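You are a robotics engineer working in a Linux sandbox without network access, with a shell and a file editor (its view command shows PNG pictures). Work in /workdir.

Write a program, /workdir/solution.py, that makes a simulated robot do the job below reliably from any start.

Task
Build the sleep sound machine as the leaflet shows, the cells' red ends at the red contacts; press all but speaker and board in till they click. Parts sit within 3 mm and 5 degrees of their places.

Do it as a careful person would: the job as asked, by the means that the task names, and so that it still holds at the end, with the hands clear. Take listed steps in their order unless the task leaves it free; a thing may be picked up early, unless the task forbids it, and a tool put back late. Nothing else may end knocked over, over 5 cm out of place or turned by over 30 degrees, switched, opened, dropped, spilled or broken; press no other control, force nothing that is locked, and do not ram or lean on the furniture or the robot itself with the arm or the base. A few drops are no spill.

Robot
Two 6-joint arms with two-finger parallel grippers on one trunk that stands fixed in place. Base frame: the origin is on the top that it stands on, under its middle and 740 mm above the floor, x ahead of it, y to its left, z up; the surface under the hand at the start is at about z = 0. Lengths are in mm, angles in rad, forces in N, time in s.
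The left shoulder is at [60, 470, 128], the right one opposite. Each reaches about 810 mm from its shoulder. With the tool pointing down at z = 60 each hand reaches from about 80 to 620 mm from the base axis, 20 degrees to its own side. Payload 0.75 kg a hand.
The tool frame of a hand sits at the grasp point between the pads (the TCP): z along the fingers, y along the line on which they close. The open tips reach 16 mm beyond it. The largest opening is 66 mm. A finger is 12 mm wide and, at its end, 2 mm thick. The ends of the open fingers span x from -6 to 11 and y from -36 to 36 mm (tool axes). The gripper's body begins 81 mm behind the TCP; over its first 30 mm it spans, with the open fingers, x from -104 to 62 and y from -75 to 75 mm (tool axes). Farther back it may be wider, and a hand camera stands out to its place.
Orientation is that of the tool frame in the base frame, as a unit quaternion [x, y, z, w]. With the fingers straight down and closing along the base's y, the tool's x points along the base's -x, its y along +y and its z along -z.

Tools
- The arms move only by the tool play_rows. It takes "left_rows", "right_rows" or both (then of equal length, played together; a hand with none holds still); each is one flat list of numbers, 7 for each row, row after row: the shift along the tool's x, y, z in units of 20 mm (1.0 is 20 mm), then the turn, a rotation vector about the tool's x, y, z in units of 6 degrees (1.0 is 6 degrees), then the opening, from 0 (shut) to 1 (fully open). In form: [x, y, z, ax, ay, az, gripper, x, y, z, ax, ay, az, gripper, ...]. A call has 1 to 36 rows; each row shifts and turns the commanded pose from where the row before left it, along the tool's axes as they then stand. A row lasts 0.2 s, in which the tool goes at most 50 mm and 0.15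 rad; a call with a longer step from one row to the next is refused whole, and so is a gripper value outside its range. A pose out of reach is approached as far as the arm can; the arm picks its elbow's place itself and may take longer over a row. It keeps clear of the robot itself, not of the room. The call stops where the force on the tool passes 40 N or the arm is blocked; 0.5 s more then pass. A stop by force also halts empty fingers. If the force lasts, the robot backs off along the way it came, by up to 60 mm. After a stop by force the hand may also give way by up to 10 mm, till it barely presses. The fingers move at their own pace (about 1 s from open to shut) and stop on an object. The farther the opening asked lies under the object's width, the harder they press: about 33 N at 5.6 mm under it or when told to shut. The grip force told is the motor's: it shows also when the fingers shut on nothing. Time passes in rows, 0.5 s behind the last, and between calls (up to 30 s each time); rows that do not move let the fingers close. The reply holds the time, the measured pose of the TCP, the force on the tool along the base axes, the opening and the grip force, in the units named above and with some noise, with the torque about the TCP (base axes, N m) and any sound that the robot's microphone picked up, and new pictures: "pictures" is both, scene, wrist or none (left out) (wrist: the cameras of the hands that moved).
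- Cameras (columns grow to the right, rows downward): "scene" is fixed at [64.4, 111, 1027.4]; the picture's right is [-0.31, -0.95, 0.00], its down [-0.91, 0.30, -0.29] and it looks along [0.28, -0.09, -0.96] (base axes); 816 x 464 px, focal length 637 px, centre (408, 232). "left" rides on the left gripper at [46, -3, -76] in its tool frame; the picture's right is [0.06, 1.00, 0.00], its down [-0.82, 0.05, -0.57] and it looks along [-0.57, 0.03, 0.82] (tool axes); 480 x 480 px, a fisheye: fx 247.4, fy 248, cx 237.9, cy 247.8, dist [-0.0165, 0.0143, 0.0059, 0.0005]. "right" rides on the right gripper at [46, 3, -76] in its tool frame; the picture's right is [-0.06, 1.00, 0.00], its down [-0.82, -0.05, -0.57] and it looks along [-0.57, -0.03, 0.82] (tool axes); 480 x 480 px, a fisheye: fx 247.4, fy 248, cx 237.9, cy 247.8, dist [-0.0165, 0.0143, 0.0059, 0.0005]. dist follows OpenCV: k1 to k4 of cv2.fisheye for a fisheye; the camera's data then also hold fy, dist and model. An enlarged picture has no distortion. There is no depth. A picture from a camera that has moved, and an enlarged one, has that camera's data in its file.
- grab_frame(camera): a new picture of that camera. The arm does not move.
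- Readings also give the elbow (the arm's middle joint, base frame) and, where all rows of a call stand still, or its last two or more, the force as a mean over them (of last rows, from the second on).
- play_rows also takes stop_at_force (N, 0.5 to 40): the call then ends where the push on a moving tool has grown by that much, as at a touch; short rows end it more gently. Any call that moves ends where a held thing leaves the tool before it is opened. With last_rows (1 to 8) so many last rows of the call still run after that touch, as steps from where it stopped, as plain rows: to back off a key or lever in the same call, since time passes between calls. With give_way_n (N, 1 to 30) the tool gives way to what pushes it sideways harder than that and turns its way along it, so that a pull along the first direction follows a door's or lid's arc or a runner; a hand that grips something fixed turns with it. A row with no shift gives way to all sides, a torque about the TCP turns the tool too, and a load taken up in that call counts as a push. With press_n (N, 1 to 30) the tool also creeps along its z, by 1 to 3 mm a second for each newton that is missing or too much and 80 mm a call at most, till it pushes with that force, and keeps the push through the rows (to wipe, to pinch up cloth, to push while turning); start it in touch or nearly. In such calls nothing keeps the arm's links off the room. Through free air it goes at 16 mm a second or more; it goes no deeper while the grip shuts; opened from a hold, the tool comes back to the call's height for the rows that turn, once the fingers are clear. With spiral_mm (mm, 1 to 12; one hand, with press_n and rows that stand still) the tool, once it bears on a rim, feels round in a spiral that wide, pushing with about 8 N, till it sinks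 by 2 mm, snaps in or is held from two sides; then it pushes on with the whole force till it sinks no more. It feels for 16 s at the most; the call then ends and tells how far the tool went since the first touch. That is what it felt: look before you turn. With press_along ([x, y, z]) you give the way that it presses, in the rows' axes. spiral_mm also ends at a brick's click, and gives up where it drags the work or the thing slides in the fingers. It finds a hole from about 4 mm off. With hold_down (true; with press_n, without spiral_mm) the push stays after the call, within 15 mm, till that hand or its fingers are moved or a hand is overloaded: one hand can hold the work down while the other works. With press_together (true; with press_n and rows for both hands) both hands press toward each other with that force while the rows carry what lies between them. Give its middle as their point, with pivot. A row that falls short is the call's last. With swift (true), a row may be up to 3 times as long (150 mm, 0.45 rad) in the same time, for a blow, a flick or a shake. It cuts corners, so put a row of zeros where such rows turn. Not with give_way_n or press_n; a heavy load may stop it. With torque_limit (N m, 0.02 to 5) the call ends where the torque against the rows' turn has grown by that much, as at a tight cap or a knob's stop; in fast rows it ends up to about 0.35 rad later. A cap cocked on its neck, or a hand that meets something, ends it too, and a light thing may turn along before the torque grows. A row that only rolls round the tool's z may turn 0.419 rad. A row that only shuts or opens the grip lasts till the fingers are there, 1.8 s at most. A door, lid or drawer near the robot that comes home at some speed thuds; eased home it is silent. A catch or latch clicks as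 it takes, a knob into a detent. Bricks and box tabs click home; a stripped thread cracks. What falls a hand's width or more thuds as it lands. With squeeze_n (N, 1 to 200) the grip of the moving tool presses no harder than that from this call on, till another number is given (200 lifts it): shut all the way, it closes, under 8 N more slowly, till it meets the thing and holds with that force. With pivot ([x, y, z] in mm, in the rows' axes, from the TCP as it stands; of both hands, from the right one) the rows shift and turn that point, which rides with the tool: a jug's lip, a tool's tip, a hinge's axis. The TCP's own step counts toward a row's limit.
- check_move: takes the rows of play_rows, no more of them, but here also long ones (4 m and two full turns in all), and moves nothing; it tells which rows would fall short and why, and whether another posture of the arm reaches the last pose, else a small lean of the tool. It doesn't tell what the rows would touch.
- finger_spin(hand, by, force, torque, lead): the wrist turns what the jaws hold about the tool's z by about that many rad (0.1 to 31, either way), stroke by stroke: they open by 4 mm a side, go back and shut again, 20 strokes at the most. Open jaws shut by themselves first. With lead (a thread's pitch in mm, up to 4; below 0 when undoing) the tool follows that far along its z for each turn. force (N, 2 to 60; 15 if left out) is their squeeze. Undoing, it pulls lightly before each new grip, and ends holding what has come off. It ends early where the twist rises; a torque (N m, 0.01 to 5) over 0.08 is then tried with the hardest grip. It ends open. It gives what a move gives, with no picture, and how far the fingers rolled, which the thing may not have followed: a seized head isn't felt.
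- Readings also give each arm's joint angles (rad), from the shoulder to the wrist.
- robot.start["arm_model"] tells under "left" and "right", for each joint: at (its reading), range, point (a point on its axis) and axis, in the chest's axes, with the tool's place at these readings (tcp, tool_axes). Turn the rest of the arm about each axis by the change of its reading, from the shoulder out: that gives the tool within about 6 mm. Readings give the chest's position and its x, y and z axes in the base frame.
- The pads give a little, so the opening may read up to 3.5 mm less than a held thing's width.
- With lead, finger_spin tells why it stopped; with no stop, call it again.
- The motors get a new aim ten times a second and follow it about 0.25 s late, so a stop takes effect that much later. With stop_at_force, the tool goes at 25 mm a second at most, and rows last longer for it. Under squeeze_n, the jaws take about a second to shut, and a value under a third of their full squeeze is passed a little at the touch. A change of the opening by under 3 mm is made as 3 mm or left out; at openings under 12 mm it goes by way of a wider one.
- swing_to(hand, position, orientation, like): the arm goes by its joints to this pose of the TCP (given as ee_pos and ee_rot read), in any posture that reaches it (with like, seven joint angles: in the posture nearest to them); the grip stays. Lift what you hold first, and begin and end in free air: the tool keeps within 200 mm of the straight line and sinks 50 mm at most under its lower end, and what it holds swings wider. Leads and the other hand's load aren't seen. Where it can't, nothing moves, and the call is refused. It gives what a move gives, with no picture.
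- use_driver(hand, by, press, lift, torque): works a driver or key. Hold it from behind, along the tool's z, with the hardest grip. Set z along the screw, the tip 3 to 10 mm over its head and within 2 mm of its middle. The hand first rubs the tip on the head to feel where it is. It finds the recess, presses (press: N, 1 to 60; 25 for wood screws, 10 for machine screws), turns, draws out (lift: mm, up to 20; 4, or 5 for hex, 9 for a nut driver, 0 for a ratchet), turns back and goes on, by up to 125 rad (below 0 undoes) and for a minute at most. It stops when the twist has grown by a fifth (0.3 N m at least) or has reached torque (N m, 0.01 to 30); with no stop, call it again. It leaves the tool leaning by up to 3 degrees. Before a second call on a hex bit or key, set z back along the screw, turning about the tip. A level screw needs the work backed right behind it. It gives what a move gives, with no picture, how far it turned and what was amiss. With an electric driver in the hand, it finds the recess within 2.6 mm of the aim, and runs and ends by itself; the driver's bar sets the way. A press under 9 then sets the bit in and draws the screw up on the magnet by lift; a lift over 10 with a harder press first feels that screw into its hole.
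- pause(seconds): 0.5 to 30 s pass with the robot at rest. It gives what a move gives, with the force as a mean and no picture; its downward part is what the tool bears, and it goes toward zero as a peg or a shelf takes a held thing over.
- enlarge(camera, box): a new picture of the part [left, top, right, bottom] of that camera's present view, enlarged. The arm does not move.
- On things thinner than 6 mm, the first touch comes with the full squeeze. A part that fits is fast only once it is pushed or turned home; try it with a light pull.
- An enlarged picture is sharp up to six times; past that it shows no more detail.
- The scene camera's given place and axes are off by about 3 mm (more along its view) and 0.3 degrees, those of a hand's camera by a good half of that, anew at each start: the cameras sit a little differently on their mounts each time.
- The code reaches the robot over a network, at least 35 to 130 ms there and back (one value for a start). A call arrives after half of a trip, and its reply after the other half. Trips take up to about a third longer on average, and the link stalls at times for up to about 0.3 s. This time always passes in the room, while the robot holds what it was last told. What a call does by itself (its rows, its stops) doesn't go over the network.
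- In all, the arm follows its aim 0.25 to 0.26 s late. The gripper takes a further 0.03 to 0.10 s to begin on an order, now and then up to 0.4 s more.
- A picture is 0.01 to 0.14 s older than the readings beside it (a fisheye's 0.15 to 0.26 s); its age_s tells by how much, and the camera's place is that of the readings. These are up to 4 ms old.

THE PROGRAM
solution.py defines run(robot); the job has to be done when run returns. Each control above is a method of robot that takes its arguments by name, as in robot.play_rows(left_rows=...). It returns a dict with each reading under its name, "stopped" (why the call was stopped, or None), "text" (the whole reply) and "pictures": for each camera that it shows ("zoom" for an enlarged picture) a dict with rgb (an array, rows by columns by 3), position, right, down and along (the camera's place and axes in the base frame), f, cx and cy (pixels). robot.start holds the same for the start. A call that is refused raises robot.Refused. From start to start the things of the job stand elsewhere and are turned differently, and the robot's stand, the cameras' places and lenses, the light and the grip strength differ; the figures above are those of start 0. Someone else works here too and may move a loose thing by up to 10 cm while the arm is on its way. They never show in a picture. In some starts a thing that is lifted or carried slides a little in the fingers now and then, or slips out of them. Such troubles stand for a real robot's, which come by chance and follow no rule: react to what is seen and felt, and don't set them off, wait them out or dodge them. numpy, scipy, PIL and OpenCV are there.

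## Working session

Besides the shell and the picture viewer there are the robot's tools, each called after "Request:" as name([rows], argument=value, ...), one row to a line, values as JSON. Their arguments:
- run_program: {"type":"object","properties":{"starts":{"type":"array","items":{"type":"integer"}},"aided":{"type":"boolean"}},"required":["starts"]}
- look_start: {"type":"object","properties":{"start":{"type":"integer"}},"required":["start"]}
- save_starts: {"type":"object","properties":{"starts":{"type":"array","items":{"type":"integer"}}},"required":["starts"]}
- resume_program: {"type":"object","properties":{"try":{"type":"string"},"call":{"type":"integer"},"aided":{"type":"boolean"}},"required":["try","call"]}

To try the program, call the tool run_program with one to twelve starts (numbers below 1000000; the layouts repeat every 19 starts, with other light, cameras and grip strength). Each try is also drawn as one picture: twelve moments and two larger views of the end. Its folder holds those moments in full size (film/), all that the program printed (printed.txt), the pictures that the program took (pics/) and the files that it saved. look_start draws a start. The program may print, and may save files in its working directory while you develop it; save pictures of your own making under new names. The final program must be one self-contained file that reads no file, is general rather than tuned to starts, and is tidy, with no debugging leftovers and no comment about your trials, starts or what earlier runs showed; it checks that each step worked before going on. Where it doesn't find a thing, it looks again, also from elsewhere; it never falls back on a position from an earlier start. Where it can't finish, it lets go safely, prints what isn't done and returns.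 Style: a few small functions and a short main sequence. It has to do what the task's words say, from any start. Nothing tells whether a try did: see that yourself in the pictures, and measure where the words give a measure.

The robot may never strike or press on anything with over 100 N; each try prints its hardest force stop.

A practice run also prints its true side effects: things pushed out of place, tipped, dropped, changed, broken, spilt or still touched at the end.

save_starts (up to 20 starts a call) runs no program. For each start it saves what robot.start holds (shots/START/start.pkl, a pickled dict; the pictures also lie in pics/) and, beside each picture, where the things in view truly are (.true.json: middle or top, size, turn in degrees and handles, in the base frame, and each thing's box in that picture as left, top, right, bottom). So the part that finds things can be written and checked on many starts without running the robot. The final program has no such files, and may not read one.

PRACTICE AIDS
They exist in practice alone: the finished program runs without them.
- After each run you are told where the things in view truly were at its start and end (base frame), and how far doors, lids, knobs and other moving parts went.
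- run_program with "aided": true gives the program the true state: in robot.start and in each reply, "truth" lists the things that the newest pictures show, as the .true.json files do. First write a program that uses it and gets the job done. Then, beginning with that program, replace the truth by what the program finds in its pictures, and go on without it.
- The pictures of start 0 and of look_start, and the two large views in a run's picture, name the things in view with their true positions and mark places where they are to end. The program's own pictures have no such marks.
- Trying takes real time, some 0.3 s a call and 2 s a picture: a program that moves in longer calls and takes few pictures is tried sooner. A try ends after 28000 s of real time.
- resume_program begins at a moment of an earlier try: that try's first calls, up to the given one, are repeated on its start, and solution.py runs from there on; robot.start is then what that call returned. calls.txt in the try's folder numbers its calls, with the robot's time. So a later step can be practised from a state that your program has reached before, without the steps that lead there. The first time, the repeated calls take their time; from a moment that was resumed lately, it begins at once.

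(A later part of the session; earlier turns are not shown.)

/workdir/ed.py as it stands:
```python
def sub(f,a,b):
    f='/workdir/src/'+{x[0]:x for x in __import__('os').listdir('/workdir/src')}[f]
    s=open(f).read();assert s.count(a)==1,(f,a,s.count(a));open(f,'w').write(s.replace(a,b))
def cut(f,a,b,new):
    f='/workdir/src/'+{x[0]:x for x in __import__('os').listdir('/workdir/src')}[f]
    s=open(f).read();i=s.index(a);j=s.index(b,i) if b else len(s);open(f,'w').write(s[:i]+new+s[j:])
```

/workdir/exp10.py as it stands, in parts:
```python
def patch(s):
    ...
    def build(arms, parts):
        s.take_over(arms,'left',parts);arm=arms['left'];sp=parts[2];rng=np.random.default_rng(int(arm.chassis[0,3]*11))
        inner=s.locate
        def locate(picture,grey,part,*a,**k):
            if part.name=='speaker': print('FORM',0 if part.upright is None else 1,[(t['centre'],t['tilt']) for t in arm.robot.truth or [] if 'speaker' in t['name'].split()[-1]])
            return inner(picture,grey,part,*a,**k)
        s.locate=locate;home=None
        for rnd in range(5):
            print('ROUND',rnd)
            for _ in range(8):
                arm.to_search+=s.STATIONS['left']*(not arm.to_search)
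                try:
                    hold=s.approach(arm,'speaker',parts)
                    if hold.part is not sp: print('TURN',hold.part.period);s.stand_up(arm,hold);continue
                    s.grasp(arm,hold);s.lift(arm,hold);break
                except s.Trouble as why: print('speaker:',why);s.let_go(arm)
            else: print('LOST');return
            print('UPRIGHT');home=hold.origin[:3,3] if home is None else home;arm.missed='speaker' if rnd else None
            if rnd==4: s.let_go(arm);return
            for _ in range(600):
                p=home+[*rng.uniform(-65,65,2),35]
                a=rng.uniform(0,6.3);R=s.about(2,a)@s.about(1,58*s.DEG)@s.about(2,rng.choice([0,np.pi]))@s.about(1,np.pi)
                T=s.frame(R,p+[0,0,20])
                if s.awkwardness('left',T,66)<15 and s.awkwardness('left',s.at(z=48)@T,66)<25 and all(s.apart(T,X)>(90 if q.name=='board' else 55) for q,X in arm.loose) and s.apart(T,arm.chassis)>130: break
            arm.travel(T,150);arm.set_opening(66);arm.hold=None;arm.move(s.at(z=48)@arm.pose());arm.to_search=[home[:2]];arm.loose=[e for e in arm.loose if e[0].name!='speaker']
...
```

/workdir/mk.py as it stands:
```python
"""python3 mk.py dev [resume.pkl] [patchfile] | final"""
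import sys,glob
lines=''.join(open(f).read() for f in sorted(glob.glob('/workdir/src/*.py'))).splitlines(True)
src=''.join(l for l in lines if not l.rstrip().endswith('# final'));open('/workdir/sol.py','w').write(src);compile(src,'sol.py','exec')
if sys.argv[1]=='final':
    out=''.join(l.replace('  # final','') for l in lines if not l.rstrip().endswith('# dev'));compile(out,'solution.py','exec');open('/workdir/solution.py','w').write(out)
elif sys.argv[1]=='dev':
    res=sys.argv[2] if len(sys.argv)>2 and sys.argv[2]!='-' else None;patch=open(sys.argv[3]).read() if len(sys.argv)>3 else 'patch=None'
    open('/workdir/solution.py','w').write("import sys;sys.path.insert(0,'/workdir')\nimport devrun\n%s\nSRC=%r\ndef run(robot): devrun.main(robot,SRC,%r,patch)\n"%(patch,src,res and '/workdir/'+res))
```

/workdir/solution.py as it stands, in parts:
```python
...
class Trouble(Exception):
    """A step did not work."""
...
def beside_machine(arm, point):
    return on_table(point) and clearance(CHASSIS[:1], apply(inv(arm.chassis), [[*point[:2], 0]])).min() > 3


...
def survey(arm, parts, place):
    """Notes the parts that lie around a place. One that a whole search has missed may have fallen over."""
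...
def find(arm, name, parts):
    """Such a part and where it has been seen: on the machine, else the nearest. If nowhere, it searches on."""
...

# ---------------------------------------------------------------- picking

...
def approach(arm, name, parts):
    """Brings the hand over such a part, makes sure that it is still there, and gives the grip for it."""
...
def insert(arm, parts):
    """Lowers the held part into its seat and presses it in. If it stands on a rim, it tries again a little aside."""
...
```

```bash
cd /workdir && cp cand_v3.py solution.py && diff cand_v3.py cand_v4.py
```

```text
9c9
< from dataclasses import dataclass, field
---
> from dataclasses import dataclass, field, replace
152a153,157
> def elbow_out(q):
>     """How far the elbow stands out sideways beyond the shoulder, where there may be a wall."""
>     return (25 - LINK * np.sin(q[1])) * abs(np.sin(q[0])) + 50 * abs(np.cos(q[0]))
> 
> 
156,157c161
<     elbow = (25 - LINK * np.sin(q[1])) * abs(np.sin(q[0])) + 50 * abs(np.cos(q[0]))
<     cost = .15 * over(reach - 560) + 10 * over(reach - 592) + .3 * over(elbow - 70) + 2 * over(elbow - 105)
---
>     cost = over([reach - 560, reach - 592, elbow_out(q) - 70, elbow_out(q) - 105]) @ [.15, 10, .3, 2]
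245a250,252
>     leans: tuple = (0, -8, 8, -16, 16, -24, 24, -32, 32)  # degrees by which the hand may lean to take it
>     fallen: 'Part' = None       # what it is like when it has fallen over;
>     upright: np.ndarray = None  # that has the pose, from where it lies, in which it stands again
249a257,264
> def on_its_side(speaker):
>     """The speaker as it lies when it has fallen over."""
>     tipped = frame(about(1, 61 * DEG)) @ at(z=-29.7)
>     return replace(speaker, shape=np.vstack([SPEAKER, disc(0, 0, 13, 1.5, 12, PLAIN)]), least_match=1.83,
>                    grips=[((-4, 0, -2), 10, 0, 45)], period=360, rests_at=24, tilt=.12, axes=tipped,
>                    leans=speaker.leans[3:], upright=at(z=-24) @ inv(tipped))
> 
> 
255a271
>     speaker.fallen = on_its_side(speaker)
552a569
>     """The pose, shifted so that the arm is not stretched and its elbow not drawn back behind the shoulder."""
554c571,572
<     return at(*w[:2] * min(0, np.sqrt(596**2 - w[2]**2) / np.hypot(*w[:2]) - 1)) @ T
---
>     out, nearest = np.hypot(*w[:2]), np.sqrt(over(LINK**2 - (w[2] - 306)**2))
>     return at(*w[:2] * (np.clip(out, nearest, np.sqrt(596**2 - w[2]**2)) / out - 1)) @ T
591a610
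>         self.missed = None                    # the name of a part that was at none of these places
629a649,650
>         if elbow_out(joints(self.side, path[-1])) > 128:
>             raise Trouble(f'the {self.side} elbow would swing out too far')
812c833
<     """Notes the parts that lie around a place."""
---
>     """Notes the parts that lie around a place. One that a whole search has missed may have fallen over."""
815,816c836,841
<         for pose in locate(picture, arm.grey, part, place, 150, lambda point: beside_machine(arm, point)):
<             arm.loose = [seen for seen in arm.loose if apart(seen[1], pose) > 12] + [(part, pose)]
---
>         for kind in (part, part.fallen) if part.fallen and part.name == arm.missed else (part,):
>             poses = locate(picture, arm.grey, kind, place, 150, lambda point: beside_machine(arm, point))
>             for pose in poses:
>                 arm.loose = [seen for seen in arm.loose if apart(seen[1], pose) > 12] + [(kind, pose)]
>             if poses:
>                 break
819,821c844,846
< def find(arm, part, parts):
<     """Where such a part has been seen: on the machine, else the nearest. If nowhere, it searches on."""
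<     while not (seen := [pose for kind, pose in arm.loose if kind.name == part.name]):
---
> def find(arm, name, parts):
>     """Such a part and where it has been seen: on the machine, else the nearest. If nowhere, it searches on."""
>     while not (seen := [(part, pose) for part, pose in arm.loose if part.name == name]):
823c848,849
<             raise Trouble(f'no {part.name} is to be seen')
---
>             arm.missed = name
>             raise Trouble(f'no {name} is to be seen')
825c851
<     pose = min(seen, key=lambda T: (beside_machine(arm, T[:3, 3]), T[0, 3]))
---
>     part, pose = min(seen, key=lambda one: (beside_machine(arm, one[1][:3, 3]), one[1][0, 3]))
828c854
<     return pose
---
>     return part, pose
843c869
<     seat: np.ndarray = None    # and on the chassis, turned as suits the arm
---
>     seat: np.ndarray = None    # and on the chassis (a fallen one's on the table), turned as suits the arm
849c875
<     for pitch in (0, -8, 8, -16, 16, -24, 24, -32, 32):
---
>     for pitch in part.leans:
859,862c885,892
< def best_turn(side, hold, pose, rise, obstacles):
<     """The least awkward of the poses that look the same, and how awkward it is."""
<     def cost(turned):
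<         T, opening = turned @ inv(hold.in_hand), min(hold.width + SLACK, OPEN)
---
> def turns(pose, period):
>     return [pose @ at(yaw=angle * DEG) for angle in range(0, 360, period or 15)]
> 
> 
> def handiest(side, hold, poses, rise, obstacles):
>     """How awkward the least awkward of these poses of the part is, and that pose."""
>     def cost(pose):
>         T, opening = pose @ inv(hold.in_hand), min(hold.width + SLACK, OPEN)
866,867c896
<     turns = [pose @ at(yaw=angle * DEG) for angle in range(0, 360, hold.part.period or 15)]
<     return least((cost(turned), turned) for turned in turns)
---
>     return least((cost(pose), pose) for pose in poses)
871,872c900,901
<     built = [(machine(parts).shape, chassis)]
<     hold.strain, seat = best_turn(side, hold, chassis @ hold.part.seat, hold.part.hover + 25, built)
---
>     part, built = hold.part, [(machine(parts).shape, chassis)]
>     hold.strain, seat = handiest(side, hold, turns(chassis @ part.seat, part.period), part.hover + 25, built)
877c906
<     """The grip that best suits both the place where the part lies and its seat."""
---
>     """The grip that best suits both the place where the part lies and the one where it is to go."""
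882,883c911,916
<             to_take, hold.origin = best_turn(arm.side, hold, pose, 30, near)
<             choose_seat(arm.side, hold, parts, chassis)
---
>             to_take, hold.origin = handiest(arm.side, hold, turns(pose, part.period), 30, near)
>             if part.upright is None:
>                 choose_seat(arm.side, hold, parts, chassis)
>             else:
>                 righted = [T @ part.upright for T in turns(at(*pose[:3, 3]), 0)]
>                 hold.strain, hold.seat = handiest(arm.side, hold, righted, 40, near)
888c921
< def approach(arm, part, parts):
---
> def approach(arm, name, parts):
891c924
<         pose = find(arm, part, parts)
---
>         part, pose = find(arm, name, parts)
895c928,930
<         arm.travel(within_reach(arm.side, hold.origin @ inv(hold.in_hand) @ at(z=-75)))
---
>         behind = hold.origin @ inv(hold.in_hand) @ at(z=-75)
>         view = within_reach(arm.side, behind)
>         arm.travel(view if apart(view, behind) < 45 else viewpoint(arm.side, pose[:3, 3], 170))
899c934
<     raise Trouble(f'no {part.name} is where it seemed to be')
---
>     raise Trouble(f'no {name} is where it seemed to be')
966a1002,1009
> def stand_up(arm, hold):
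>     """Takes up a part that has fallen over and puts it down upright."""
>     grasp(arm, hold)
>     lift(arm, hold)
>     set_down(arm, hold.seat)
>     release(arm)
> 
> 
1086c1129
<     for _ in range(6):
---
>     for _ in range(9):
1090c1133,1136
<                 hold = approach(arm, part, parts)
---
>                 hold = approach(arm, part.name, parts)
>                 if hold.part is part.fallen:
>                     stand_up(arm, hold)
>                     continue
```

```bash
cd /workdir && rm cand_v4.py && cat > /tmp/e1.py <<'E'
from ed import *
cut('e', 'def find(arm, name, parts):', '# ---------------------------------------------------------------- picking', '''def find(arm, part, parts):
    """The part, or its fallen form, and where one was seen: on the machine, else the nearest. Else it searches on."""
    while not (seen := [(kind, pose) for kind, pose in arm.loose if kind.name == part.name]):
        if not arm.to_search:
            arm.missed = part.name
            raise Trouble(f'no {part.name} is to be seen')
        survey(arm, parts, arm.to_search.pop(0))
    kind, pose = min(seen, key=lambda one: (beside_machine(arm, one[1][:3, 3]), one[1][0, 3]))
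    arm.loose = [other for other in arm.loose if other[1] is not pose]
    arm.to_search.insert(0, pose[:2, 3])
    return kind if kind is part.fallen else part, pose


''')
sub('e', 'def approach(arm, name, parts):', 'def approach(arm, wanted, parts):')
sub('e', 'part, pose = find(arm, name, parts)', 'part, pose = find(arm, wanted, parts)')
sub('e', "f'no {name} is where it seemed to be'", "f'no {wanted.name} is where it seemed to be'")
sub('e', 'approach(arm, part.name, parts)', 'approach(arm, part, parts)')
sub('e', '''    for _ in range(9):
        arm.to_search +=''', '''    for _ in range(8):
        arm.to_search +=''')
E
PYTHONPATH=. python3 /tmp/e1.py && sed -i "s/s.approach(arm,'speaker',parts)/s.approach(arm,sp,parts)/" exp10.py && python3 mk.py final && awk 'length>120' solution.py; grep -n "\bname\b" solution.py | grep -v "\.name"; cp solution.py cand_v4.py
```

```text
235:    name: str
610:        self.missed = None                    # the name of a part that was at none of these places
```

Request:
run_program(starts=[3021,3023])

```text
start 3021: the program ran to its end; ended at 893 s after 387 calls; force stops 0; side effects: none; picture: runs/053_start3021/film.png
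truly, at the start (base frame, mm): sound machine chassis middle [357.0, 25.0, 17.0], turned 17.0 degrees; small speaker middle [273.0, 222.0, 19.0], turned -89.0 degrees; circuit board middle [371.0, 354.0, 25.0], turned 169.0 degrees; lithium cell middle [248.0, 327.0, 11.0], turned -89.0 degrees; lithium cell middle [293.0, 328.0, 11.0], turned 91.0 degrees; sound machine cover middle [389.0, -260.0, 25.0], turned -96.0 degrees; speaker grille middle [292.0, -195.0, 12.0], turned -96.0 degrees; sound cartridge middle [318.0, -313.0, 23.0], turned -96.0 degrees; power button middle [316.0, -258.0, 11.0], turned -96.0 degrees; control knob middle [267.0, -248.0, 12.0], turned -96.0 degrees; control knob middle [166.0, -340.0, 8.0], turned -150.0 degrees; cover tray middle [332.0, -254.0, 6.0], turned -96.0 degrees; cell tray middle [319.0, 276.0, 7.0], turned -89.0 degrees; leaflet middle [584.0, 38.0, 133.0], turned -95.0 degrees
truly, at the end (base frame, mm): sound machine chassis middle [356.0, 23.0, 17.0], turned 17.0 degrees; small speaker middle [308.0, 9.0, 25.0], turned -102.0 degrees; circuit board middle [383.0, 32.0, 41.0], turned 17.0 degrees; lithium cell middle [379.0, 44.0, 17.0], turned 17.0 degrees; lithium cell middle [387.0, 19.0, 17.0], turned 17.0 degrees; sound machine cover middle [356.0, 23.0, 27.0], turned 17.0 degrees; speaker grille middle [308.0, 9.0, 49.0], turned 71.0 degrees; sound cartridge middle [388.0, 50.0, 48.0], turned 17.0 degrees; power button middle [349.0, 22.0, 51.0], turned 70.0 degrees; control knob middle [378.0, 20.0, 52.0], turned 130.0 degrees; control knob middle [413.0, 31.0, 52.0], turned 18.0 degrees; cell tray middle [319.0, 277.0, 7.0], turned -88.0 degrees; cover tray middle [329.0, -257.0, 6.0], turned -96.0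 degrees
The sleep sound machine is built.

start 3023: the program ran to its end; ended at 880 s after 404 calls; force stops 0; side effects: none; picture: runs/053_start3023/film.png
truly, at the start (base frame, mm): sound machine chassis middle [258.0, -24.0, 17.0], turned -89.0 degrees; small speaker middle [189.0, 190.0, 19.0], turned -88.0 degrees; circuit board middle [158.0, 345.0, 25.0], turned 170.0 degrees; lithium cell middle [163.0, 293.0, 11.0], turned -88.0 degrees; lithium cell middle [208.0, 296.0, 11.0], turned 92.0 degrees; sound machine cover middle [278.0, -265.0, 25.0], turned -90.0 degrees; speaker grille middle [175.0, -210.0, 12.0], turned -90.0 degrees; sound cartridge middle [212.0, -325.0, 23.0], turned -90.0 degrees; power button middle [205.0, -270.0, 11.0], turned -90.0 degrees; control knob middle [155.0, -265.0, 12.0], turned -90.0 degrees; control knob middle [70.0, -295.0, 8.0], turned 86.0 degrees; leaflet middle [501.0, -41.0, 133.0], turned -90.0 degrees; cover tray middle [220.0, -265.0, 6.0], turned -90.0 degrees; cell tray middle [235.0, 244.0, 7.0], turned -88.0 degrees
truly, at the end (base frame, mm): sound machine chassis middle [257.0, -19.0, 17.0], turned -90.0 degrees; small speaker middle [257.0, 31.0, 25.0], turned -85.0 degrees; circuit board middle [257.0, -47.0, 41.0], turned -89.0 degrees; lithium cell middle [270.0, -47.0, 17.0], turned -89.0 degrees; lithium cell middle [244.0, -47.0, 17.0], turned -90.0 degrees; sound machine cover middle [257.0, -19.0, 27.0], turned -90.0 degrees; speaker grille middle [256.0, 31.0, 49.0], turned 135.0 degrees; sound cartridge middle [272.0, -57.0, 48.0], turned -89.0 degrees; power button middle [257.0, -12.0, 51.0], turned -90.0 degrees; control knob middle [247.0, -40.0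, 52.0], turned -45.0 degrees; control knob middle [247.0, -76.0, 52.0], turned -4.0 degrees; cover tray middle [220.0, -265.0, 6.0], turned -90.0 degrees; cell tray middle [235.0, 244.0, 7.0], turned -88.0 degrees; leaflet middle [501.0, -41.0, 133.0], turned -90.0 degrees
The sleep sound machine is built.
```

Request:
run_program(starts=[3020,3022,3024,3025,3026,3027,3028,3029,3030,3031,3032,3033])

```text
start 3020: the program ran to its end; ended at 893 s after 404 calls; force stops 0; side effects: none; picture: runs/054_start3020/film.png
truly, at the start (base frame, mm): sound machine chassis middle [299.0, 7.0, 17.0], turned -44.0 degrees; small speaker middle [228.0, 220.0, 19.0], turned -86.0 degrees; circuit board middle [362.0, 176.0, 25.0], turned 160.0 degrees; lithium cell middle [198.0, 323.0, 11.0], turned -86.0 degrees; lithium cell middle [243.0, 327.0, 11.0], turned 94.0 degrees; sound machine cover middle [333.0, -198.0, 25.0], turned -89.0 degrees; speaker grille middle [229.0, -144.0, 12.0], turned -89.0 degrees; sound cartridge middle [268.0, -259.0, 23.0], turned -89.0 degrees; power button middle [260.0, -204.0, 11.0], turned -89.0 degrees; control knob middle [210.0, -199.0, 12.0], turned -89.0 degrees; control knob middle [107.0, -328.0, 8.0], turned 82.0 degrees; cover tray middle [275.0, -199.0, 6.0], turned -89.0 degrees; leaflet middle [542.0, 3.0, 133.0], turned -92.0 degrees; cell tray middle [272.0, 275.0, 7.0], turned -86.0 degrees
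truly, at the end (base frame, mm): sound machine chassis middle [298.0, 5.0, 17.0], turned -45.0 degrees; small speaker middle [262.0, 40.0, 25.0], turned -85.0 degrees; circuit board middle [317.0, -15.0, 41.0], turned -45.0 degrees; lithium cell middle [327.0, -5.0, 17.0], turned -44.0 degrees; lithium cell middle [309.0, -24.0, 17.0], turned -45.0 degrees; sound machine cover middle [298.0, 5.0, 27.0], turned -45.0 degrees; speaker grille middle [262.0, 40.0, 49.0], turned 61.0 degrees; sound cartridge middle [335.0, -11.0, 48.0], turned -44.0 degrees; power button middle [292.0, 10.0, 51.0], turned -45.0 degrees; control knob middle [304.0, -16.0, 52.0], turned -90.0 degrees; control knob middle [330.0, -42.0, 52.0], turned -68.0 degrees; cell tray middle [272.0, 275.0, 7.0], turned -86.0 degrees; cover tray middle [272.0, -202.0, 6.0], turned -90.0 degrees
The sleep sound machine is built.

start 3022: the program ran to its end; ended at 824 s after 383 calls; force stops 0; side effects: none; picture: runs/054_start3022/film.png
truly, at the start (base frame, mm): sound machine chassis middle [230.0, 22.0, 17.0], turned 168.0 degrees; small speaker middle [222.0, 233.0, 19.0], turned -90.0 degrees; circuit board middle [350.0, 190.0, 25.0], turned 140.0 degrees; lithium cell middle [200.0, 338.0, 11.0], turned -90.0 degrees; lithium cell middle [245.0, 338.0, 11.0], turned 90.0 degrees; sound machine cover middle [334.0, -208.0, 25.0], turned -86.0 degrees; speaker grille middle [228.0, -160.0, 12.0], turned -86.0 degrees; sound cartridge middle [272.0, -272.0, 23.0], turned -86.0 degrees; power button middle [262.0, -218.0, 11.0], turned -86.0 degrees; control knob middle [212.0, -216.0, 12.0], turned -86.0 degrees; control knob middle [-6.0, -233.0, 8.0], turned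 -46.0 degrees; cover tray middle [276.0, -212.0, 6.0], turned -86.0 degrees; leaflet middle [526.0, 63.0, 133.0], turned -92.0 degrees; cell tray middle [270.0, 285.0, 7.0], turned -90.0 degrees
truly, at the end (base frame, mm): sound machine chassis middle [229.0, 24.0, 17.0], turned 166.0 degrees; small speaker middle [277.0, 12.0, 25.0], turned -90.0 degrees; circuit board middle [202.0, 31.0, 41.0], turned 166.0 degrees; lithium cell middle [199.0, 18.0, 17.0], turned 166.0 degrees; lithium cell middle [205.0, 43.0, 17.0], turned 167.0 degrees; sound machine cover middle [229.0, 24.0, 27.0], turned 166.0 degrees; speaker grille middle [277.0, 12.0, 49.0], turned -56.0 degrees; sound cartridge middle [189.0, 18.0, 48.0], turned -14.0 degrees; power button middle [236.0, 22.0, 51.0], turned -117.0 degrees; control knob middle [212.0, 39.0, 52.0], turned 49.0 degrees; control knob middle [177.0, 47.0, 52.0], turned 166.0 degrees; cell tray middle [270.0, 285.0, 7.0], turned -90.0 degrees; cover tray middle [274.0, -215.0, 6.0], turned -87.0 degrees; leaflet middle [526.0, 63.0, 133.0], turned -92.0 degrees
The sleep sound machine is built.

start 3024: the program ran to its end; ended at 898 s after 393 calls; force stops 0; side effects: none; picture: runs/054_start3024/film.png
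truly, at the start (base frame, mm): sound machine chassis middle [288.0, 6.0, 17.0], turned -46.0 degrees; small speaker middle [224.0, 241.0, 19.0], turned -94.0 degrees; circuit board middle [347.0, 197.0, 24.0], turned -38.0 degrees; lithium cell middle [209.0, 348.0, 11.0], turned -94.0 degrees; lithium cell middle [254.0, 345.0, 11.0], turned 86.0 degrees; sound machine cover middle [324.0, -234.0, 25.0], turned -104.0 degrees; speaker grille middle [237.0, -156.0, 12.0], turned -104.0 degrees; sound cartridge middle [246.0, -276.0, 23.0], turned -104.0 degrees; power button middle [252.0, -221.0, 11.0], turned -104.0 degrees; control knob middle [205.0, -205.0, 12.0], turned -104.0 degrees; control knob middle [163.0, -251.0, 12.0], turned -121.0 degrees; leaflet middle [533.0, 27.0, 133.0], turned -87.0 degrees; cover tray middle [268.0, -220.0, 6.0], turned -104.0 degrees; cell tray middle [275.0, 290.0, 7.0], turned -94.0 degrees
truly, at the end (base frame, mm): sound machine chassis middle [287.0, 3.0, 17.0], turned -46.0 degrees; small speaker middle [252.0, 39.0, 25.0], turned -97.0 degrees; circuit board middle [306.0, -17.0, 41.0], turned -46.0 degrees; lithium cell middle [316.0, -8.0, 17.0], turned -47.0 degrees; lithium cell middle [297.0, -26.0, 17.0], turned -47.0 degrees; sound machine cover middle [287.0, 3.0, 27.0], turned -46.0 degrees; speaker grille middle [253.0, 39.0, 49.0], turned 44.0 degrees; sound cartridge middle [324.0, -14.0, 48.0], turned 135.0 degrees; power button middle [282.0, 8.0, 51.0], turned -61.0 degrees; control knob middle [294.0, -18.0, 52.0], turned -105.0 degrees; control knob middle [319.0, -44.0, 52.0], turned 164.0 degrees; cell tray middle [275.0, 290.0, 7.0], turned -94.0 degrees; cover tray middle [266.0, -223.0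, 6.0], turned -104.0 degrees
knob: the fingers are 24.2 mm apart on the knob
The sleep sound machine is built.

start 3025: the program ran to its end; ended at 883 s after 406 calls; force stops 0; side effects: none; picture: runs/054_start3025/film.png
truly, at the start (base frame, mm): sound machine chassis middle [269.0, 23.0, 17.0], turned -57.0 degrees; small speaker middle [222.0, 233.0, 19.0], turned -90.0 degrees; circuit board middle [338.0, 180.0, 25.0], turned 76.0 degrees; lithium cell middle [200.0, 338.0, 11.0], turned -90.0 degrees; lithium cell middle [245.0, 338.0, 11.0], turned 90.0 degrees; sound machine cover middle [328.0, -215.0, 25.0], turned -90.0 degrees; speaker grille middle [225.0, -160.0, 12.0], turned -90.0 degrees; sound cartridge middle [262.0, -275.0, 23.0], turned -90.0 degrees; power button middle [255.0, -220.0, 11.0], turned -90.0 degrees; control knob middle [205.0, -215.0, 12.0], turned -90.0 degrees; control knob middle [74.0, -250.0, 8.0], turned -58.0 degrees; cover tray middle [270.0, -215.0, 6.0], turned -90.0 degrees; leaflet middle [549.0, 43.0, 133.0], turned -88.0 degrees; cell tray middle [270.0, 285.0, 7.0], turned -90.0 degrees
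truly, at the end (base frame, mm): sound machine chassis middle [268.0, 24.0, 17.0], turned -57.0 degrees; small speaker middle [241.0, 66.0, 25.0], turned -89.0 degrees; circuit board middle [283.0, 0.0, 41.0], turned -57.0 degrees; lithium cell middle [272.0, -7.0, 17.0], turned -57.0 degrees; lithium cell middle [294.0, 7.0, 17.0], turned -57.0 degrees; sound machine cover middle [268.0, 24.0, 27.0], turned -58.0 degrees; speaker grille middle [241.0, 66.0, 49.0], turned 78.0 degrees; sound cartridge middle [301.0, 0.0, 48.0], turned -58.0 degrees; power button middle [264.0, 30.0, 51.0], turned 151.0 degrees; control knob middle [270.0, 2.0, 52.0], turned -103.0 degrees; control knob middle [290.0, -29.0, 52.0], turned -85.0 degrees; cell tray middle [270.0, 285.0, 7.0], turned -90.0 degrees; cover tray middle [266.0, -218.0, 6.0], turned -91.0 degrees; leaflet middle [549.0, 43.0, 133.0], turned -88.0 degrees
cell: the cell is no longer under the hand
The sleep sound machine is built.

start 3026: the program ran to its end; ended at 1042 s after 455 calls; force stops 0; side effects: none; picture: runs/054_start3026/film.png
truly, at the start (base frame, mm): sound machine chassis middle [242.0, 107.0, 17.0], turned -15.0 degrees; small speaker middle [222.0, 237.0, 19.0], turned -93.0 degrees; circuit board middle [346.0, 226.0, 23.0], turned -36.0 degrees; lithium cell middle [204.0, 343.0, 11.0], turned -93.0 degrees; lithium cell middle [249.0, 341.0, 11.0], turned 87.0 degrees; sound machine cover middle [324.0, -195.0, 25.0], turned -95.0 degrees; speaker grille middle [226.0, -131.0, 12.0], turned -95.0 degrees; sound cartridge middle [254.0, -249.0, 23.0], turned -95.0 degrees; power button middle [251.0, -193.0, 11.0], turned -95.0 degrees; control knob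 middle [202.0, -184.0, 12.0], turned -95.0 degrees; control knob middle [76.0, -319.0, 8.0], turned 20.0 degrees; cover tray middle [267.0, -190.0, 6.0], turned -95.0 degrees; leaflet middle [527.0, -12.0, 133.0], turned -92.0 degrees; cell tray middle [272.0, 287.0, 7.0], turned -93.0 degrees
truly, at the end (base frame, mm): sound machine chassis middle [229.0, 76.0, 17.0], turned -16.0 degrees; small speaker middle [181.0, 90.0, 25.0], turned -109.0 degrees; circuit board middle [256.0, 68.0, 41.0], turned -16.0 degrees; lithium cell middle [260.0, 81.0, 17.0], turned -16.0 degrees; lithium cell middle [253.0, 56.0, 17.0], turned -17.0 degrees; sound machine cover middle [229.0, 76.0, 27.0], turned -16.0 degrees; speaker grille middle [181.0, 90.0, 49.0], turned 56.0 degrees; sound cartridge middle [269.0, 80.0, 48.0], turned 164.0 degrees; power button middle [222.0, 78.0, 51.0], turned 69.0 degrees; control knob middle [245.0, 61.0, 52.0], turned -96.0 degrees; control knob middle [280.0, 51.0, 52.0], turned -131.0 degrees; cell tray middle [272.0, 287.0, 7.0], turned -93.0 degrees; cover tray middle [264.0, -191.0, 6.0], turned -95.0 degrees
grille: the fingers are 0.0 mm apart on the grille
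The sleep sound machine is built.

start 3027: the program ran to its end; ended at 872 s after 392 calls; force stops 0; side effects: none; picture: runs/054_start3027/film.png
truly, at the start (base frame, mm): sound machine chassis middle [244.0, 31.0, 17.0], turned 22.0 degrees; small speaker middle [227.0, 245.0, 19.0], turned -84.0 degrees; circuit board middle [322.0, 392.0, 27.0], turned 51.0 degrees; lithium cell middle [194.0, 347.0, 11.0], turned -84.0 degrees; lithium cell middle [239.0, 351.0, 11.0], turned 96.0 degrees; sound machine cover middle [328.0, -215.0, 25.0], turned -90.0 degrees; speaker grille middle [225.0, -160.0, 12.0], turned -90.0 degrees; sound cartridge middle [262.0, -275.0, 23.0], turned -90.0 degrees; power button middle [255.0, -220.0, 11.0], turned -90.0 degrees; control knob middle [205.0, -215.0, 12.0], turned -90.0 degrees; control knob middle [232.0, -350.0, 8.0], turned 22.0 degrees; leaflet middle [526.0, 12.0, 133.0], turned -94.0 degrees; cover tray middle [270.0, -215.0, 6.0], turned -90.0 degrees; cell tray middle [269.0, 301.0, 7.0], turned -84.0 degrees; teal mailer left outer wall middle [260.0, 155.0, -178.0], turned to -0.0 degrees (shut 90.0, open 0.0); teal mailer middle [260.0, 35.0, -178.0], turned -90.0 degrees
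truly, at the end (base frame, mm): sound machine chassis middle [243.0, 31.0, 17.0], turned 23.0 degrees; small speaker middle [197.0, 11.0, 25.0], turned -92.0 degrees; circuit board middle [270.0, 41.0, 41.0], turned 22.0 degrees; lithium cell middle [264.0, 54.0, 17.0], turned 23.0 degrees; lithium cell middle [274.0, 30.0, 17.0], turned 22.0 degrees; sound machine cover middle [243.0, 31.0, 27.0], turned 23.0 degrees; speaker grille middle [197.0, 12.0, 49.0], turned -83.0 degrees; sound cartridge middle [273.0, 59.0, 48.0], turned -157.0 degrees; power button middle [237.0, 28.0, 51.0], turned -85.0 degrees; control knob middle [299.0, 43.0, 52.0], turned 147.0 degrees; control knob middle [266.0, 29.0, 52.0], turned -47.0 degrees; cell tray middle [269.0, 301.0, 7.0], turned -84.0 degrees; cover tray middle [267.0, -217.0, 6.0], turned -91.0 degrees; order tray middle [260.0, -300.0, -174.0], turned -90.0 degrees; pocket case middle [185.0, -304.0, -167.0], turned -84.0 degrees; teal mailer left inner wall middle [260.0, 224.0, -178.0], turned to 0.0 degrees (shut 90.0, open 0.0)
truly, parts that move: teal mailer left outer wall turns from 90 (shut) to 0 (open) degrees: -0 at the start, -0 to -0 on the way, -0 at the end; teal mailer right inner wall turns from 90 (shut) to 0 (open) degrees: 0 at the start, 0 to 0 on the way, 0 at the end; teal mailer right outer wall turns from 90 (shut) to 0 (open) degrees: -0 at the start, -0 to -0 on the way, -0 at the end; teal mailer front wall turns from 90 (shut) to 0 (open) degrees: 0 at the start, 0 to 0 on the way, 0 at the end; teal mailer right front ear turns from 90 (shut) to 0 (open) degrees: -0 at the start, -0 to -0 on the way, -0 at the end; teal mailer left front ear turns from 90 (shut) to 0 (open) degrees: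 -0 at the start, -0 to -0 on the way, -0 at the end; teal mailer left inner wall turns from 90 (shut) to 0 (open) degrees: 0 at the start, 0 to 0 on the way, 0 at the end
knob: the knob is no longer under the hand
The sleep sound machine is built.

start 3028: the program ran to its end; ended at 1026 s after 449 calls; force stops 0; side effects: none; picture: runs/054_start3028/film.png
truly, at the start (base frame, mm): sound machine chassis middle [280.0, 16.0, 17.0], turned -142.0 degrees; small speaker middle [238.0, 232.0, 19.0], turned -88.0 degrees; circuit board middle [348.0, 391.0, 25.0], turned -180.0 degrees; lithium cell middle [213.0, 336.0, 11.0], turned -88.0 degrees; lithium cell middle [258.0, 337.0, 11.0], turned 92.0 degrees; sound machine cover middle [335.0, -210.0, 25.0], turned -91.0 degrees; speaker grille middle [233.0, -153.0, 12.0], turned -91.0 degrees; sound cartridge middle [269.0, -269.0, 23.0], turned -91.0 degrees; power button middle [262.0, -214.0, 11.0], turned -91.0 degrees; control knob middle [212.0, -208.0, 12.0], turned -91.0 degrees; control knob middle [124.0, -276.0, 8.0], turned 79.0 degrees; cover tray middle [277.0, -209.0, 6.0], turned -91.0 degrees; cell tray middle [284.0, 285.0, 7.0], turned -88.0 degrees; leaflet middle [556.0, 78.0, 133.0], turned -90.0 degrees
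truly, at the end (base frame, mm): sound machine chassis middle [278.0, 18.0, 17.0], turned -143.0 degrees; small speaker middle [317.0, 48.0, 25.0], turned -86.0 degrees; circuit board middle [255.0, 1.0, 41.0], turned -143.0 degrees; lithium cell middle [263.0, -9.0, 17.0], turned -143.0 degrees; lithium cell middle [247.0, 11.0, 17.0], turned -143.0 degrees; sound machine cover middle [278.0, 18.0, 27.0], turned -142.0 degrees; speaker grille middle [317.0, 48.0, 49.0], turned 66.0 degrees; sound cartridge middle [256.0, -17.0, 48.0], turned -143.0 degrees; power button middle [283.0, 22.0, 51.0], turned 67.0 degrees; control knob middle [255.0, 14.0, 52.0], turned -75.0 degrees; control knob middle [227.0, -8.0, 52.0], turned 132.0 degrees; cell tray middle [284.0, 285.0, 7.0], turned -88.0 degrees; cover tray middle [274.0, -212.0, 6.0], turned -91.0 degrees; leaflet middle [556.0, 78.0, 133.0], turned -90.0 degrees
cover: the right arm was stopped: stopped in row 15 (right hand): the held thing left the tool; the commanded pose is now the measured one
cover: the fingers are 60.2 mm apart on the cover
cover: the fingers are 59.8 mm apart on the cover
cover: the fingers are 59.3 mm apart on the cover
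cover: the fingers are 58.8 mm apart on the cover
The sleep sound machine is built.

start 3029: the program ran to its end; ended at 898 s after 404 calls; force stops 0; side effects: none; picture: runs/054_start3029/film.png
truly, at the start (base frame, mm): sound machine chassis middle [281.0, -4.0, 17.0], turned 174.0 degrees; small speaker middle [287.0, 206.0, 19.0], turned -87.0 degrees; circuit board middle [439.0, 309.0, 25.0], turned 168.0 degrees; lithium cell middle [261.0, 310.0, 11.0], turned -87.0 degrees; lithium cell middle [306.0, 312.0, 11.0], turned 93.0 degrees; sound machine cover middle [378.0, -265.0, 25.0], turned -90.0 degrees; speaker grille middle [275.0, -210.0, 12.0], turned -90.0 degrees; sound cartridge middle [312.0, -325.0, 23.0], turned -90.0 degrees; power button middle [305.0, -270.0, 11.0], turned -90.0 degrees; control knob middle [255.0, -265.0, 12.0], turned -90.0 degrees; control knob middle [36.0, -286.0, 8.0], turned -25.0 degrees; cell tray middle [333.0, 260.0, 7.0], turned -87.0 degrees; cover tray middle [320.0, -265.0, 6.0], turned -90.0 degrees; leaflet middle [573.0, -14.0, 133.0], turned -89.0 degrees
truly, at the end (base frame, mm): sound machine chassis middle [279.0, -2.0, 17.0], turned 173.0 degrees; small speaker middle [328.0, -9.0, 25.0], turned 119.0 degrees; circuit board middle [251.0, 1.0, 41.0], turned 173.0 degrees; lithium cell middle [250.0, -12.0, 17.0], turned 173.0 degrees; lithium cell middle [253.0, 14.0, 17.0], turned 173.0 degrees; sound machine cover middle [279.0, -2.0, 27.0], turned 173.0 degrees; speaker grille middle [329.0, -9.0, 49.0], turned 158.0 degrees; sound cartridge middle [240.0, -13.0, 48.0], turned -8.0 degrees; power button middle [286.0, -4.0, 51.0], turned -114.0 degrees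; control knob middle [260.0, 10.0, 52.0], turned -38.0 degrees; control knob middle [225.0, 14.0, 52.0], turned -138.0 degrees; cover tray middle [315.0, -267.0, 6.0], turned -91.0 degrees; cell tray middle [332.0, 260.0, 7.0], turned -87.0 degrees
The sleep sound machine is built.

start 3030: the program ran to its end; ended at 851 s after 380 calls; force stops 0; side effects: none; picture: runs/054_start3030/film.png
truly, at the start (base frame, mm): sound machine chassis middle [302.0, -54.0, 17.0], turned -149.0 degrees; small speaker middle [244.0, 129.0, 19.0], turned -100.0 degrees; circuit board middle [403.0, 217.0, 27.0], turned 115.0 degrees; lithium cell middle [241.0, 237.0, 11.0], turned -100.0 degrees; lithium cell middle [285.0, 229.0, 11.0], turned 80.0 degrees; sound machine cover middle [380.0, -257.0, 25.0], turned -89.0 degrees; speaker grille middle [276.0, -204.0, 12.0], turned -89.0 degrees; sound cartridge middle [315.0, -318.0, 23.0], turned -89.0 degrees; power button middle [307.0, -263.0, 11.0], turned -89.0 degrees; control knob middle [257.0, -259.0, 12.0], turned -89.0 degrees; control knob middle [91.0, -284.0, 8.0], turned 151.0 degrees; cell tray middle [301.0, 172.0, 7.0], turned -100.0 degrees; cover tray middle [322.0, -258.0, 6.0], turned -89.0 degrees; leaflet middle [598.0, 23.0, 133.0], turned -90.0 degrees
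truly, at the end (base frame, mm): sound machine chassis middle [301.0, -54.0, 17.0], turned -149.0 degrees; small speaker middle [344.0, -28.0, 25.0], turned 47.0 degrees; circuit board middle [277.0, -68.0, 41.0], turned -149.0 degrees; lithium cell middle [283.0, -79.0, 17.0], turned -149.0 degrees; lithium cell middle [270.0, -57.0, 17.0], turned -149.0 degrees; sound machine cover middle [301.0, -54.0, 27.0], turned -149.0 degrees; speaker grille middle [344.0, -28.0, 49.0], turned -59.0 degrees; sound cartridge middle [275.0, -86.0, 48.0], turned 31.0 degrees; power button middle [307.0, -50.0, 51.0], turned -78.0 degrees; control knob middle [278.0, -55.0, 52.0], turned -75.0 degrees; control knob middle [247.0, -74.0, 52.0], turned -178.0 degrees; cover tray middle [318.0, -260.0, 6.0], turned -90.0 degrees; cell tray middle [300.0, 172.0, 7.0], turned -100.0 degrees
The sleep sound machine is built.

start 3031: the program ran to its end; ended at 911 s after 379 calls; force stops 0; side effects: none; picture: runs/054_start3031/film.png
truly, at the start (base frame, mm): sound machine chassis middle [351.0, 25.0, 17.0], turned 164.0 degrees; small speaker middle [282.0, 153.0, 19.0], turned -87.0 degrees; circuit board middle [389.0, 132.0, 22.0], turned 13.0 degrees; lithium cell middle [255.0, 256.0, 11.0], turned -87.0 degrees; lithium cell middle [300.0, 259.0, 11.0], turned 93.0 degrees; sound machine cover middle [378.0, -265.0, 25.0], turned -90.0 degrees; speaker grille middle [275.0, -210.0, 12.0], turned -90.0 degrees; sound cartridge middle [312.0, -325.0, 23.0], turned -90.0 degrees; power button middle [305.0, -270.0, 11.0], turned -90.0 degrees; control knob middle [255.0, -265.0, 12.0], turned -90.0 degrees; control knob middle [253.0, -344.0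, 12.0], turned -66.0 degrees; cell tray middle [327.0, 207.0, 7.0], turned -87.0 degrees; cover tray middle [320.0, -265.0, 6.0], turned -90.0 degrees; leaflet middle [581.0, 81.0, 133.0], turned -92.0 degrees
truly, at the end (base frame, mm): sound machine chassis middle [351.0, 22.0, 17.0], turned 165.0 degrees; small speaker middle [399.0, 9.0, 25.0], turned 139.0 degrees; circuit board middle [324.0, 29.0, 41.0], turned 165.0 degrees; lithium cell middle [320.0, 17.0, 17.0], turned 165.0 degrees; lithium cell middle [327.0, 42.0, 17.0], turned 164.0 degrees; sound machine cover middle [351.0, 22.0, 27.0], turned 165.0 degrees; speaker grille middle [399.0, 9.0, 49.0], turned 60.0 degrees; sound cartridge middle [311.0, 17.0, 48.0], turned 165.0 degrees; power button middle [358.0, 20.0, 51.0], turned 73.0 degrees; control knob middle [300.0, 46.0, 52.0], turned 17.0 degrees; control knob middle [334.0, 37.0, 52.0], turned 95.0 degrees; cover tray middle [316.0, -266.0, 6.0], turned -91.0 degrees; cell tray middle [327.0, 207.0, 7.0], turned -87.0 degrees; leaflet middle [581.0, 81.0, 133.0], turned -92.0 degrees
The sleep sound machine is built.

start 3032: the program ran to its end; ended at 837 s after 379 calls; force stops 0; side effects: none; picture: runs/054_start3032/film.png
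truly, at the start (base frame, mm): sound machine chassis middle [289.0, -12.0, 17.0], turned 22.0 degrees; small speaker middle [288.0, 216.0, 19.0], turned -88.0 degrees; circuit board middle [302.0, 393.0, 21.0], turned -178.0 degrees; lithium cell middle [261.0, 320.0, 11.0], turned -88.0 degrees; lithium cell middle [306.0, 322.0, 11.0], turned 92.0 degrees; sound machine cover middle [381.0, -235.0, 25.0], turned -100.0 degrees; speaker grille middle [290.0, -163.0, 12.0], turned -100.0 degrees; sound cartridge middle [306.0, -282.0, 23.0], turned -100.0 degrees; power button middle [309.0, -227.0, 11.0], turned -100.0 degrees; control knob middle [260.0, -213.0, 12.0], turned -100.0 degrees; control knob middle [214.0, -297.0, 12.0], turned 132.0 degrees; cover tray middle [324.0, -225.0, 6.0], turned -100.0 degrees; cell tray middle [334.0, 270.0, 7.0], turned -88.0 degrees; leaflet middle [576.0, -47.0, 133.0], turned -92.0 degrees
truly, at the end (base frame, mm): sound machine chassis middle [289.0, -13.0, 17.0], turned 22.0 degrees; small speaker middle [243.0, -32.0, 25.0], turned -111.0 degrees; circuit board middle [314.0, -3.0, 41.0], turned 23.0 degrees; lithium cell middle [310.0, 10.0, 17.0], turned 22.0 degrees; lithium cell middle [320.0, -14.0, 17.0], turned 23.0 degrees; sound machine cover middle [289.0, -13.0, 27.0], turned 23.0 degrees; speaker grille middle [243.0, -32.0, 49.0], turned -93.0 degrees; sound cartridge middle [317.0, 15.0, 48.0], turned 23.0 degrees; power button middle [282.0, -16.0, 51.0], turned -93.0 degrees; control knob middle [344.0, -1.0, 52.0], turned 147.0 degrees; control knob middle [311.0, -15.0, 52.0], turned -28.0 degrees; cell tray middle [333.0, 270.0, 7.0], turned -88.0 degrees; cover tray middle [321.0, -228.0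, 6.0], turned -101.0 degrees
The sleep sound machine is built.

start 3033: the program ran to its end; ended at 940 s after 399 calls; force stops 0; side effects: none; picture: runs/054_start3033/film.png
truly, at the start (base frame, mm): sound machine chassis middle [359.0, -14.0, 17.0], turned -8.0 degrees; small speaker middle [284.0, 202.0, 19.0], turned -84.0 degrees; circuit board middle [382.0, 270.0, 28.0], turned -57.0 degrees; lithium cell middle [251.0, 304.0, 11.0], turned -84.0 degrees; lithium cell middle [296.0, 309.0, 11.0], turned 96.0 degrees; sound machine cover middle [378.0, -265.0, 25.0], turned -90.0 degrees; speaker grille middle [275.0, -210.0, 12.0], turned -90.0 degrees; sound cartridge middle [312.0, -325.0, 23.0], turned -90.0 degrees; power button middle [305.0, -270.0, 11.0], turned -90.0 degrees; control knob middle [255.0, -265.0, 12.0], turned -90.0 degrees; control knob middle [180.0, -330.0, 8.0], turned -178.0 degrees; cover tray middle [320.0, -265.0, 6.0], turned -90.0 degrees; cell tray middle [327.0, 259.0, 7.0], turned -84.0 degrees; leaflet middle [577.0, -91.0, 133.0], turned -93.0 degrees
truly, at the end (base frame, mm): sound machine chassis middle [358.0, -14.0, 17.0], turned -9.0 degrees; small speaker middle [309.0, -6.0, 25.0], turned -44.0 degrees; circuit board middle [385.0, -19.0, 41.0], turned -9.0 degrees; lithium cell middle [388.0, -6.0, 17.0], turned -9.0 degrees; lithium cell middle [384.0, -31.0, 17.0], turned -8.0 degrees; sound machine cover middle [358.0, -14.0, 27.0], turned -9.0 degrees; speaker grille middle [309.0, -6.0, 49.0], turned -69.0 degrees; sound cartridge middle [398.0, -6.0, 49.0], turned -8.0 degrees; power button middle [351.0, -13.0, 51.0], turned 125.0 degrees; control knob middle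 [412.0, -33.0, 52.0], turned 80.0 degrees; control knob middle [376.0, -27.0, 52.0], turned -37.0 degrees; cover tray middle [317.0, -268.0, 6.0], turned -91.0 degrees; cell tray middle [326.0, 259.0, 7.0], turned -84.0 degrees; leaflet middle [577.0, -91.0, 133.0], turned -93.0 degrees
The sleep sound machine is built.
```

```bash
cd /workdir && cat pp.py; ls runs/054_start3028/pics | sed -n 1,400p | tr '\n' ' ' | cut -c1-2500
```

```text
"""pp.py run ids… : the program's pictures side by side"""
import sys,glob,cv2,numpy as np
d=glob.glob('/workdir/runs/%s*'%sys.argv[1])[0];ims=[]
for i in sys.argv[2:]:
    im=cv2.resize(cv2.imread(glob.glob(d+'/pics/%03d_*.png'%int(i))[0]),(380,380));cv2.putText(im,i,(5,20),0,.7,(0,255,255),2);ims.append(im)
while len(ims)%4 and len(ims)>4: ims.append(0*ims[0])
cv2.imwrite('/workdir/pics/v.png',np.vstack([np.hstack(ims[k:k+4]) for k in range(0,len(ims),4)]))
000_left.json 000_left.png 000_right.json 000_right.png 000_scene.json 000_scene.png 004_zoom.json 004_zoom.png 007_zoom.json 007_zoom.png 010_zoom.json 010_zoom.png 013_zoom.json 013_zoom.png 016_zoom.json 016_zoom.png 018_zoom.json 018_zoom.png 021_zoom.json 021_zoom.png 024_zoom.json 024_zoom.png 027_zoom.json 027_zoom.png 031_zoom.json 031_zoom.png 034_zoom.json 034_zoom.png 037_zoom.json 037_zoom.png 040_zoom.json 040_zoom.png 043_zoom.json 043_zoom.png 045_zoom.json 045_zoom.png 048_zoom.json 048_zoom.png 051_zoom.json 051_zoom.png 054_zoom.json 054_zoom.png 057_zoom.json 057_zoom.png 060_zoom.json 060_zoom.png 062_zoom.json 062_zoom.png 069_zoom.json 069_zoom.png 071_zoom.json 071_zoom.png 074_zoom.json 074_zoom.png 075_zoom.json 075_zoom.png 080_zoom.json 080_zoom.png 092_zoom.json 092_zoom.png 117_zoom.json 117_zoom.png 120_zoom.json 120_zoom.png 122_zoom.json 122_zoom.png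 128_zoom.json 128_zoom.png 130_zoom.json 130_zoom.png 132_zoom.json 132_zoom.png 133_zoom.json 133_zoom.png 138_zoom.json 138_zoom.png 150_zoom.json 150_zoom.png 174_zoom.json 174_zoom.png 176_zoom.json 176_zoom.png 178_zoom.json 178_zoom.png 184_zoom.json 184_zoom.png 186_zoom.json 186_zoom.png 188_zoom.json 188_zoom.png 189_zoom.json 189_zoom.png 194_zoom.json 194_zoom.png 197_zoom.json 197_zoom.png 203_zoom.json 203_zoom.png 205_zoom.json 205_zoom.png 207_zoom.json 207_zoom.png 213_zoom.json 213_zoom.png 215_zoom.json 215_zoom.png 217_zoom.json 217_zoom.png 218_zoom.json 218_zoom.png 223_zoom.json 223_zoom.png 226_zoom.json 226_zoom.png 231_zoom.json 231_zoom.png 236_zoom.json 236_zoom.png 238_zoom.json 238_zoom.png 240_zoom.json 240_zoom.png 242_zoom.json 242_zoom.png 248_zoom.json 248_zoom.png 250_zoom.json 250_zoom.png 255_zoom.json 255_zoom.png 257_zoom.json 257_zoom.png 260_zoom.json 260_zoom.png 268_zoom.json 268_zoom.png 271_zoom.json 271_zoom.png 273_zoom.json 273_zoom.png 281_zoom.json 281_zoom.png 284_zoom.json 284_zoom.png 286_zoom.json 286_zoom.png 294_zoom.json 294_zoom.png 297_zoom.json 297_zoom.png 299_zoom.json 299_zoom.png 307_zoom.json 307_zoom.png 310_zoom.json 310_zoom.png 312_zoom.json 312_zoom.png 317_zoom.json 317_zoom.png 319_zoom.json 319_zoom.png 322_zoom.json 322_zoom.png 323_zoom.json 323_zoom.png 328_zoom.json 328_zoom.png 340_zoom.json 340_zoom.png 343_zoom.json 343_zoom.png 345_zoom.json 345_zoom.png 350_zoom.json 350_zoom.png 352_zoom.json 352_zoom.png 354_zoom.json 354_zoom.png 355_zoom.json 355_zoom.png 359_zoom.json 359_zoom.png 373_zoom.jso
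```

View /workdir/runs/054_start3028/film.png

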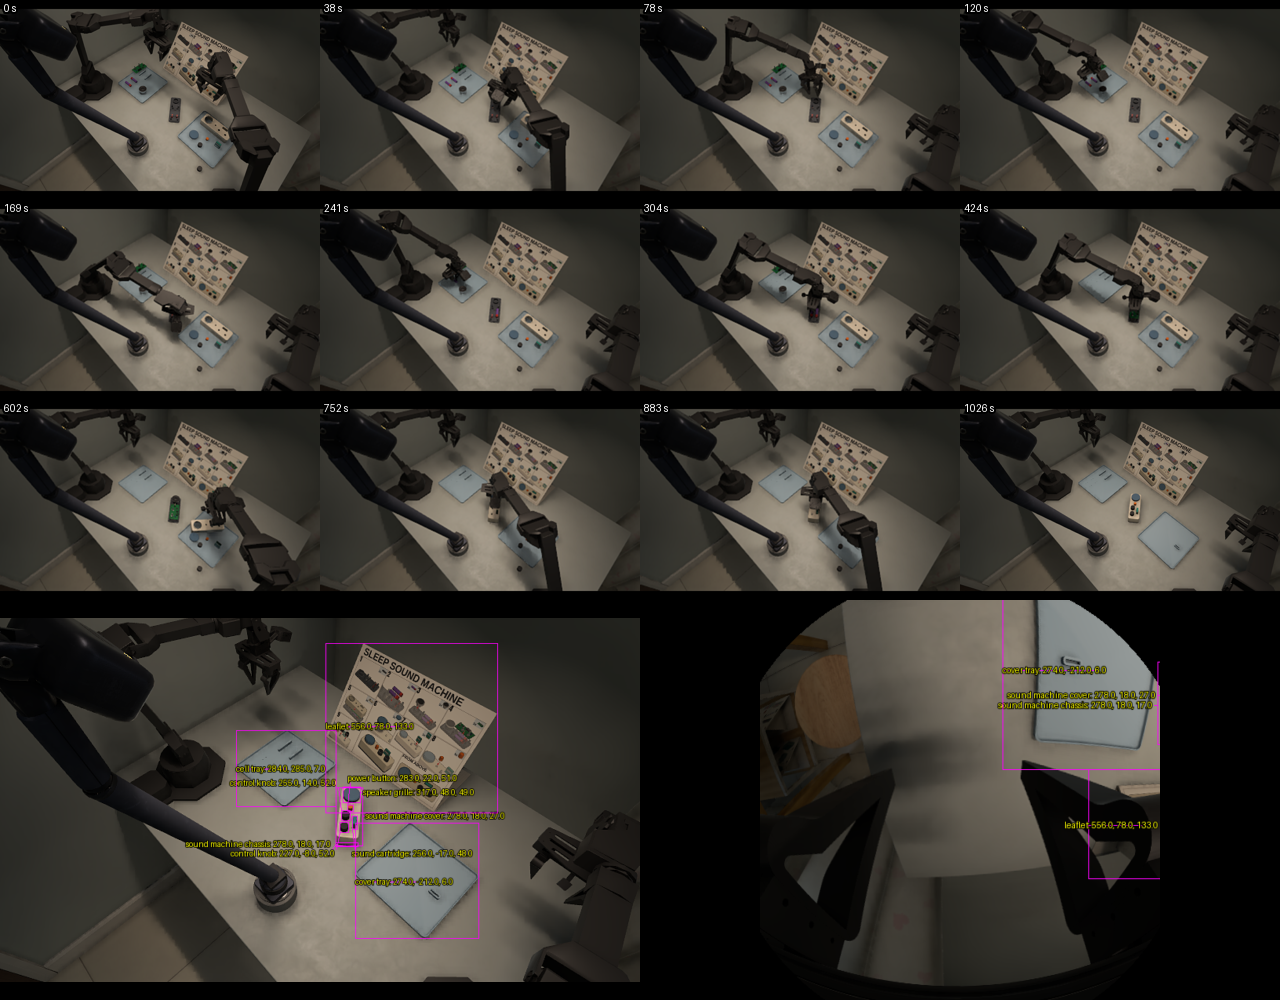

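```bash
cd /workdir && python3 pp.py 054_start3028 242 248 250 255 257 260 273 312; sed -n 246,258p runs/054_start3028/calls.txt
```

```text
246 586.2 s play_rows
247 589.4 s play_rows
248 594.3 s play_rows
249 594.3 s enlarge
250 601.6 s play_rows
251 601.6 s enlarge
252 603.8 s play_rows
253 603.9 s enlarge
254 607.2 s play_rows
255 610.5 s play_rows
256 617.1 s play_rows
257 618.6 s play_rows
258 619.4 s play_rows
```

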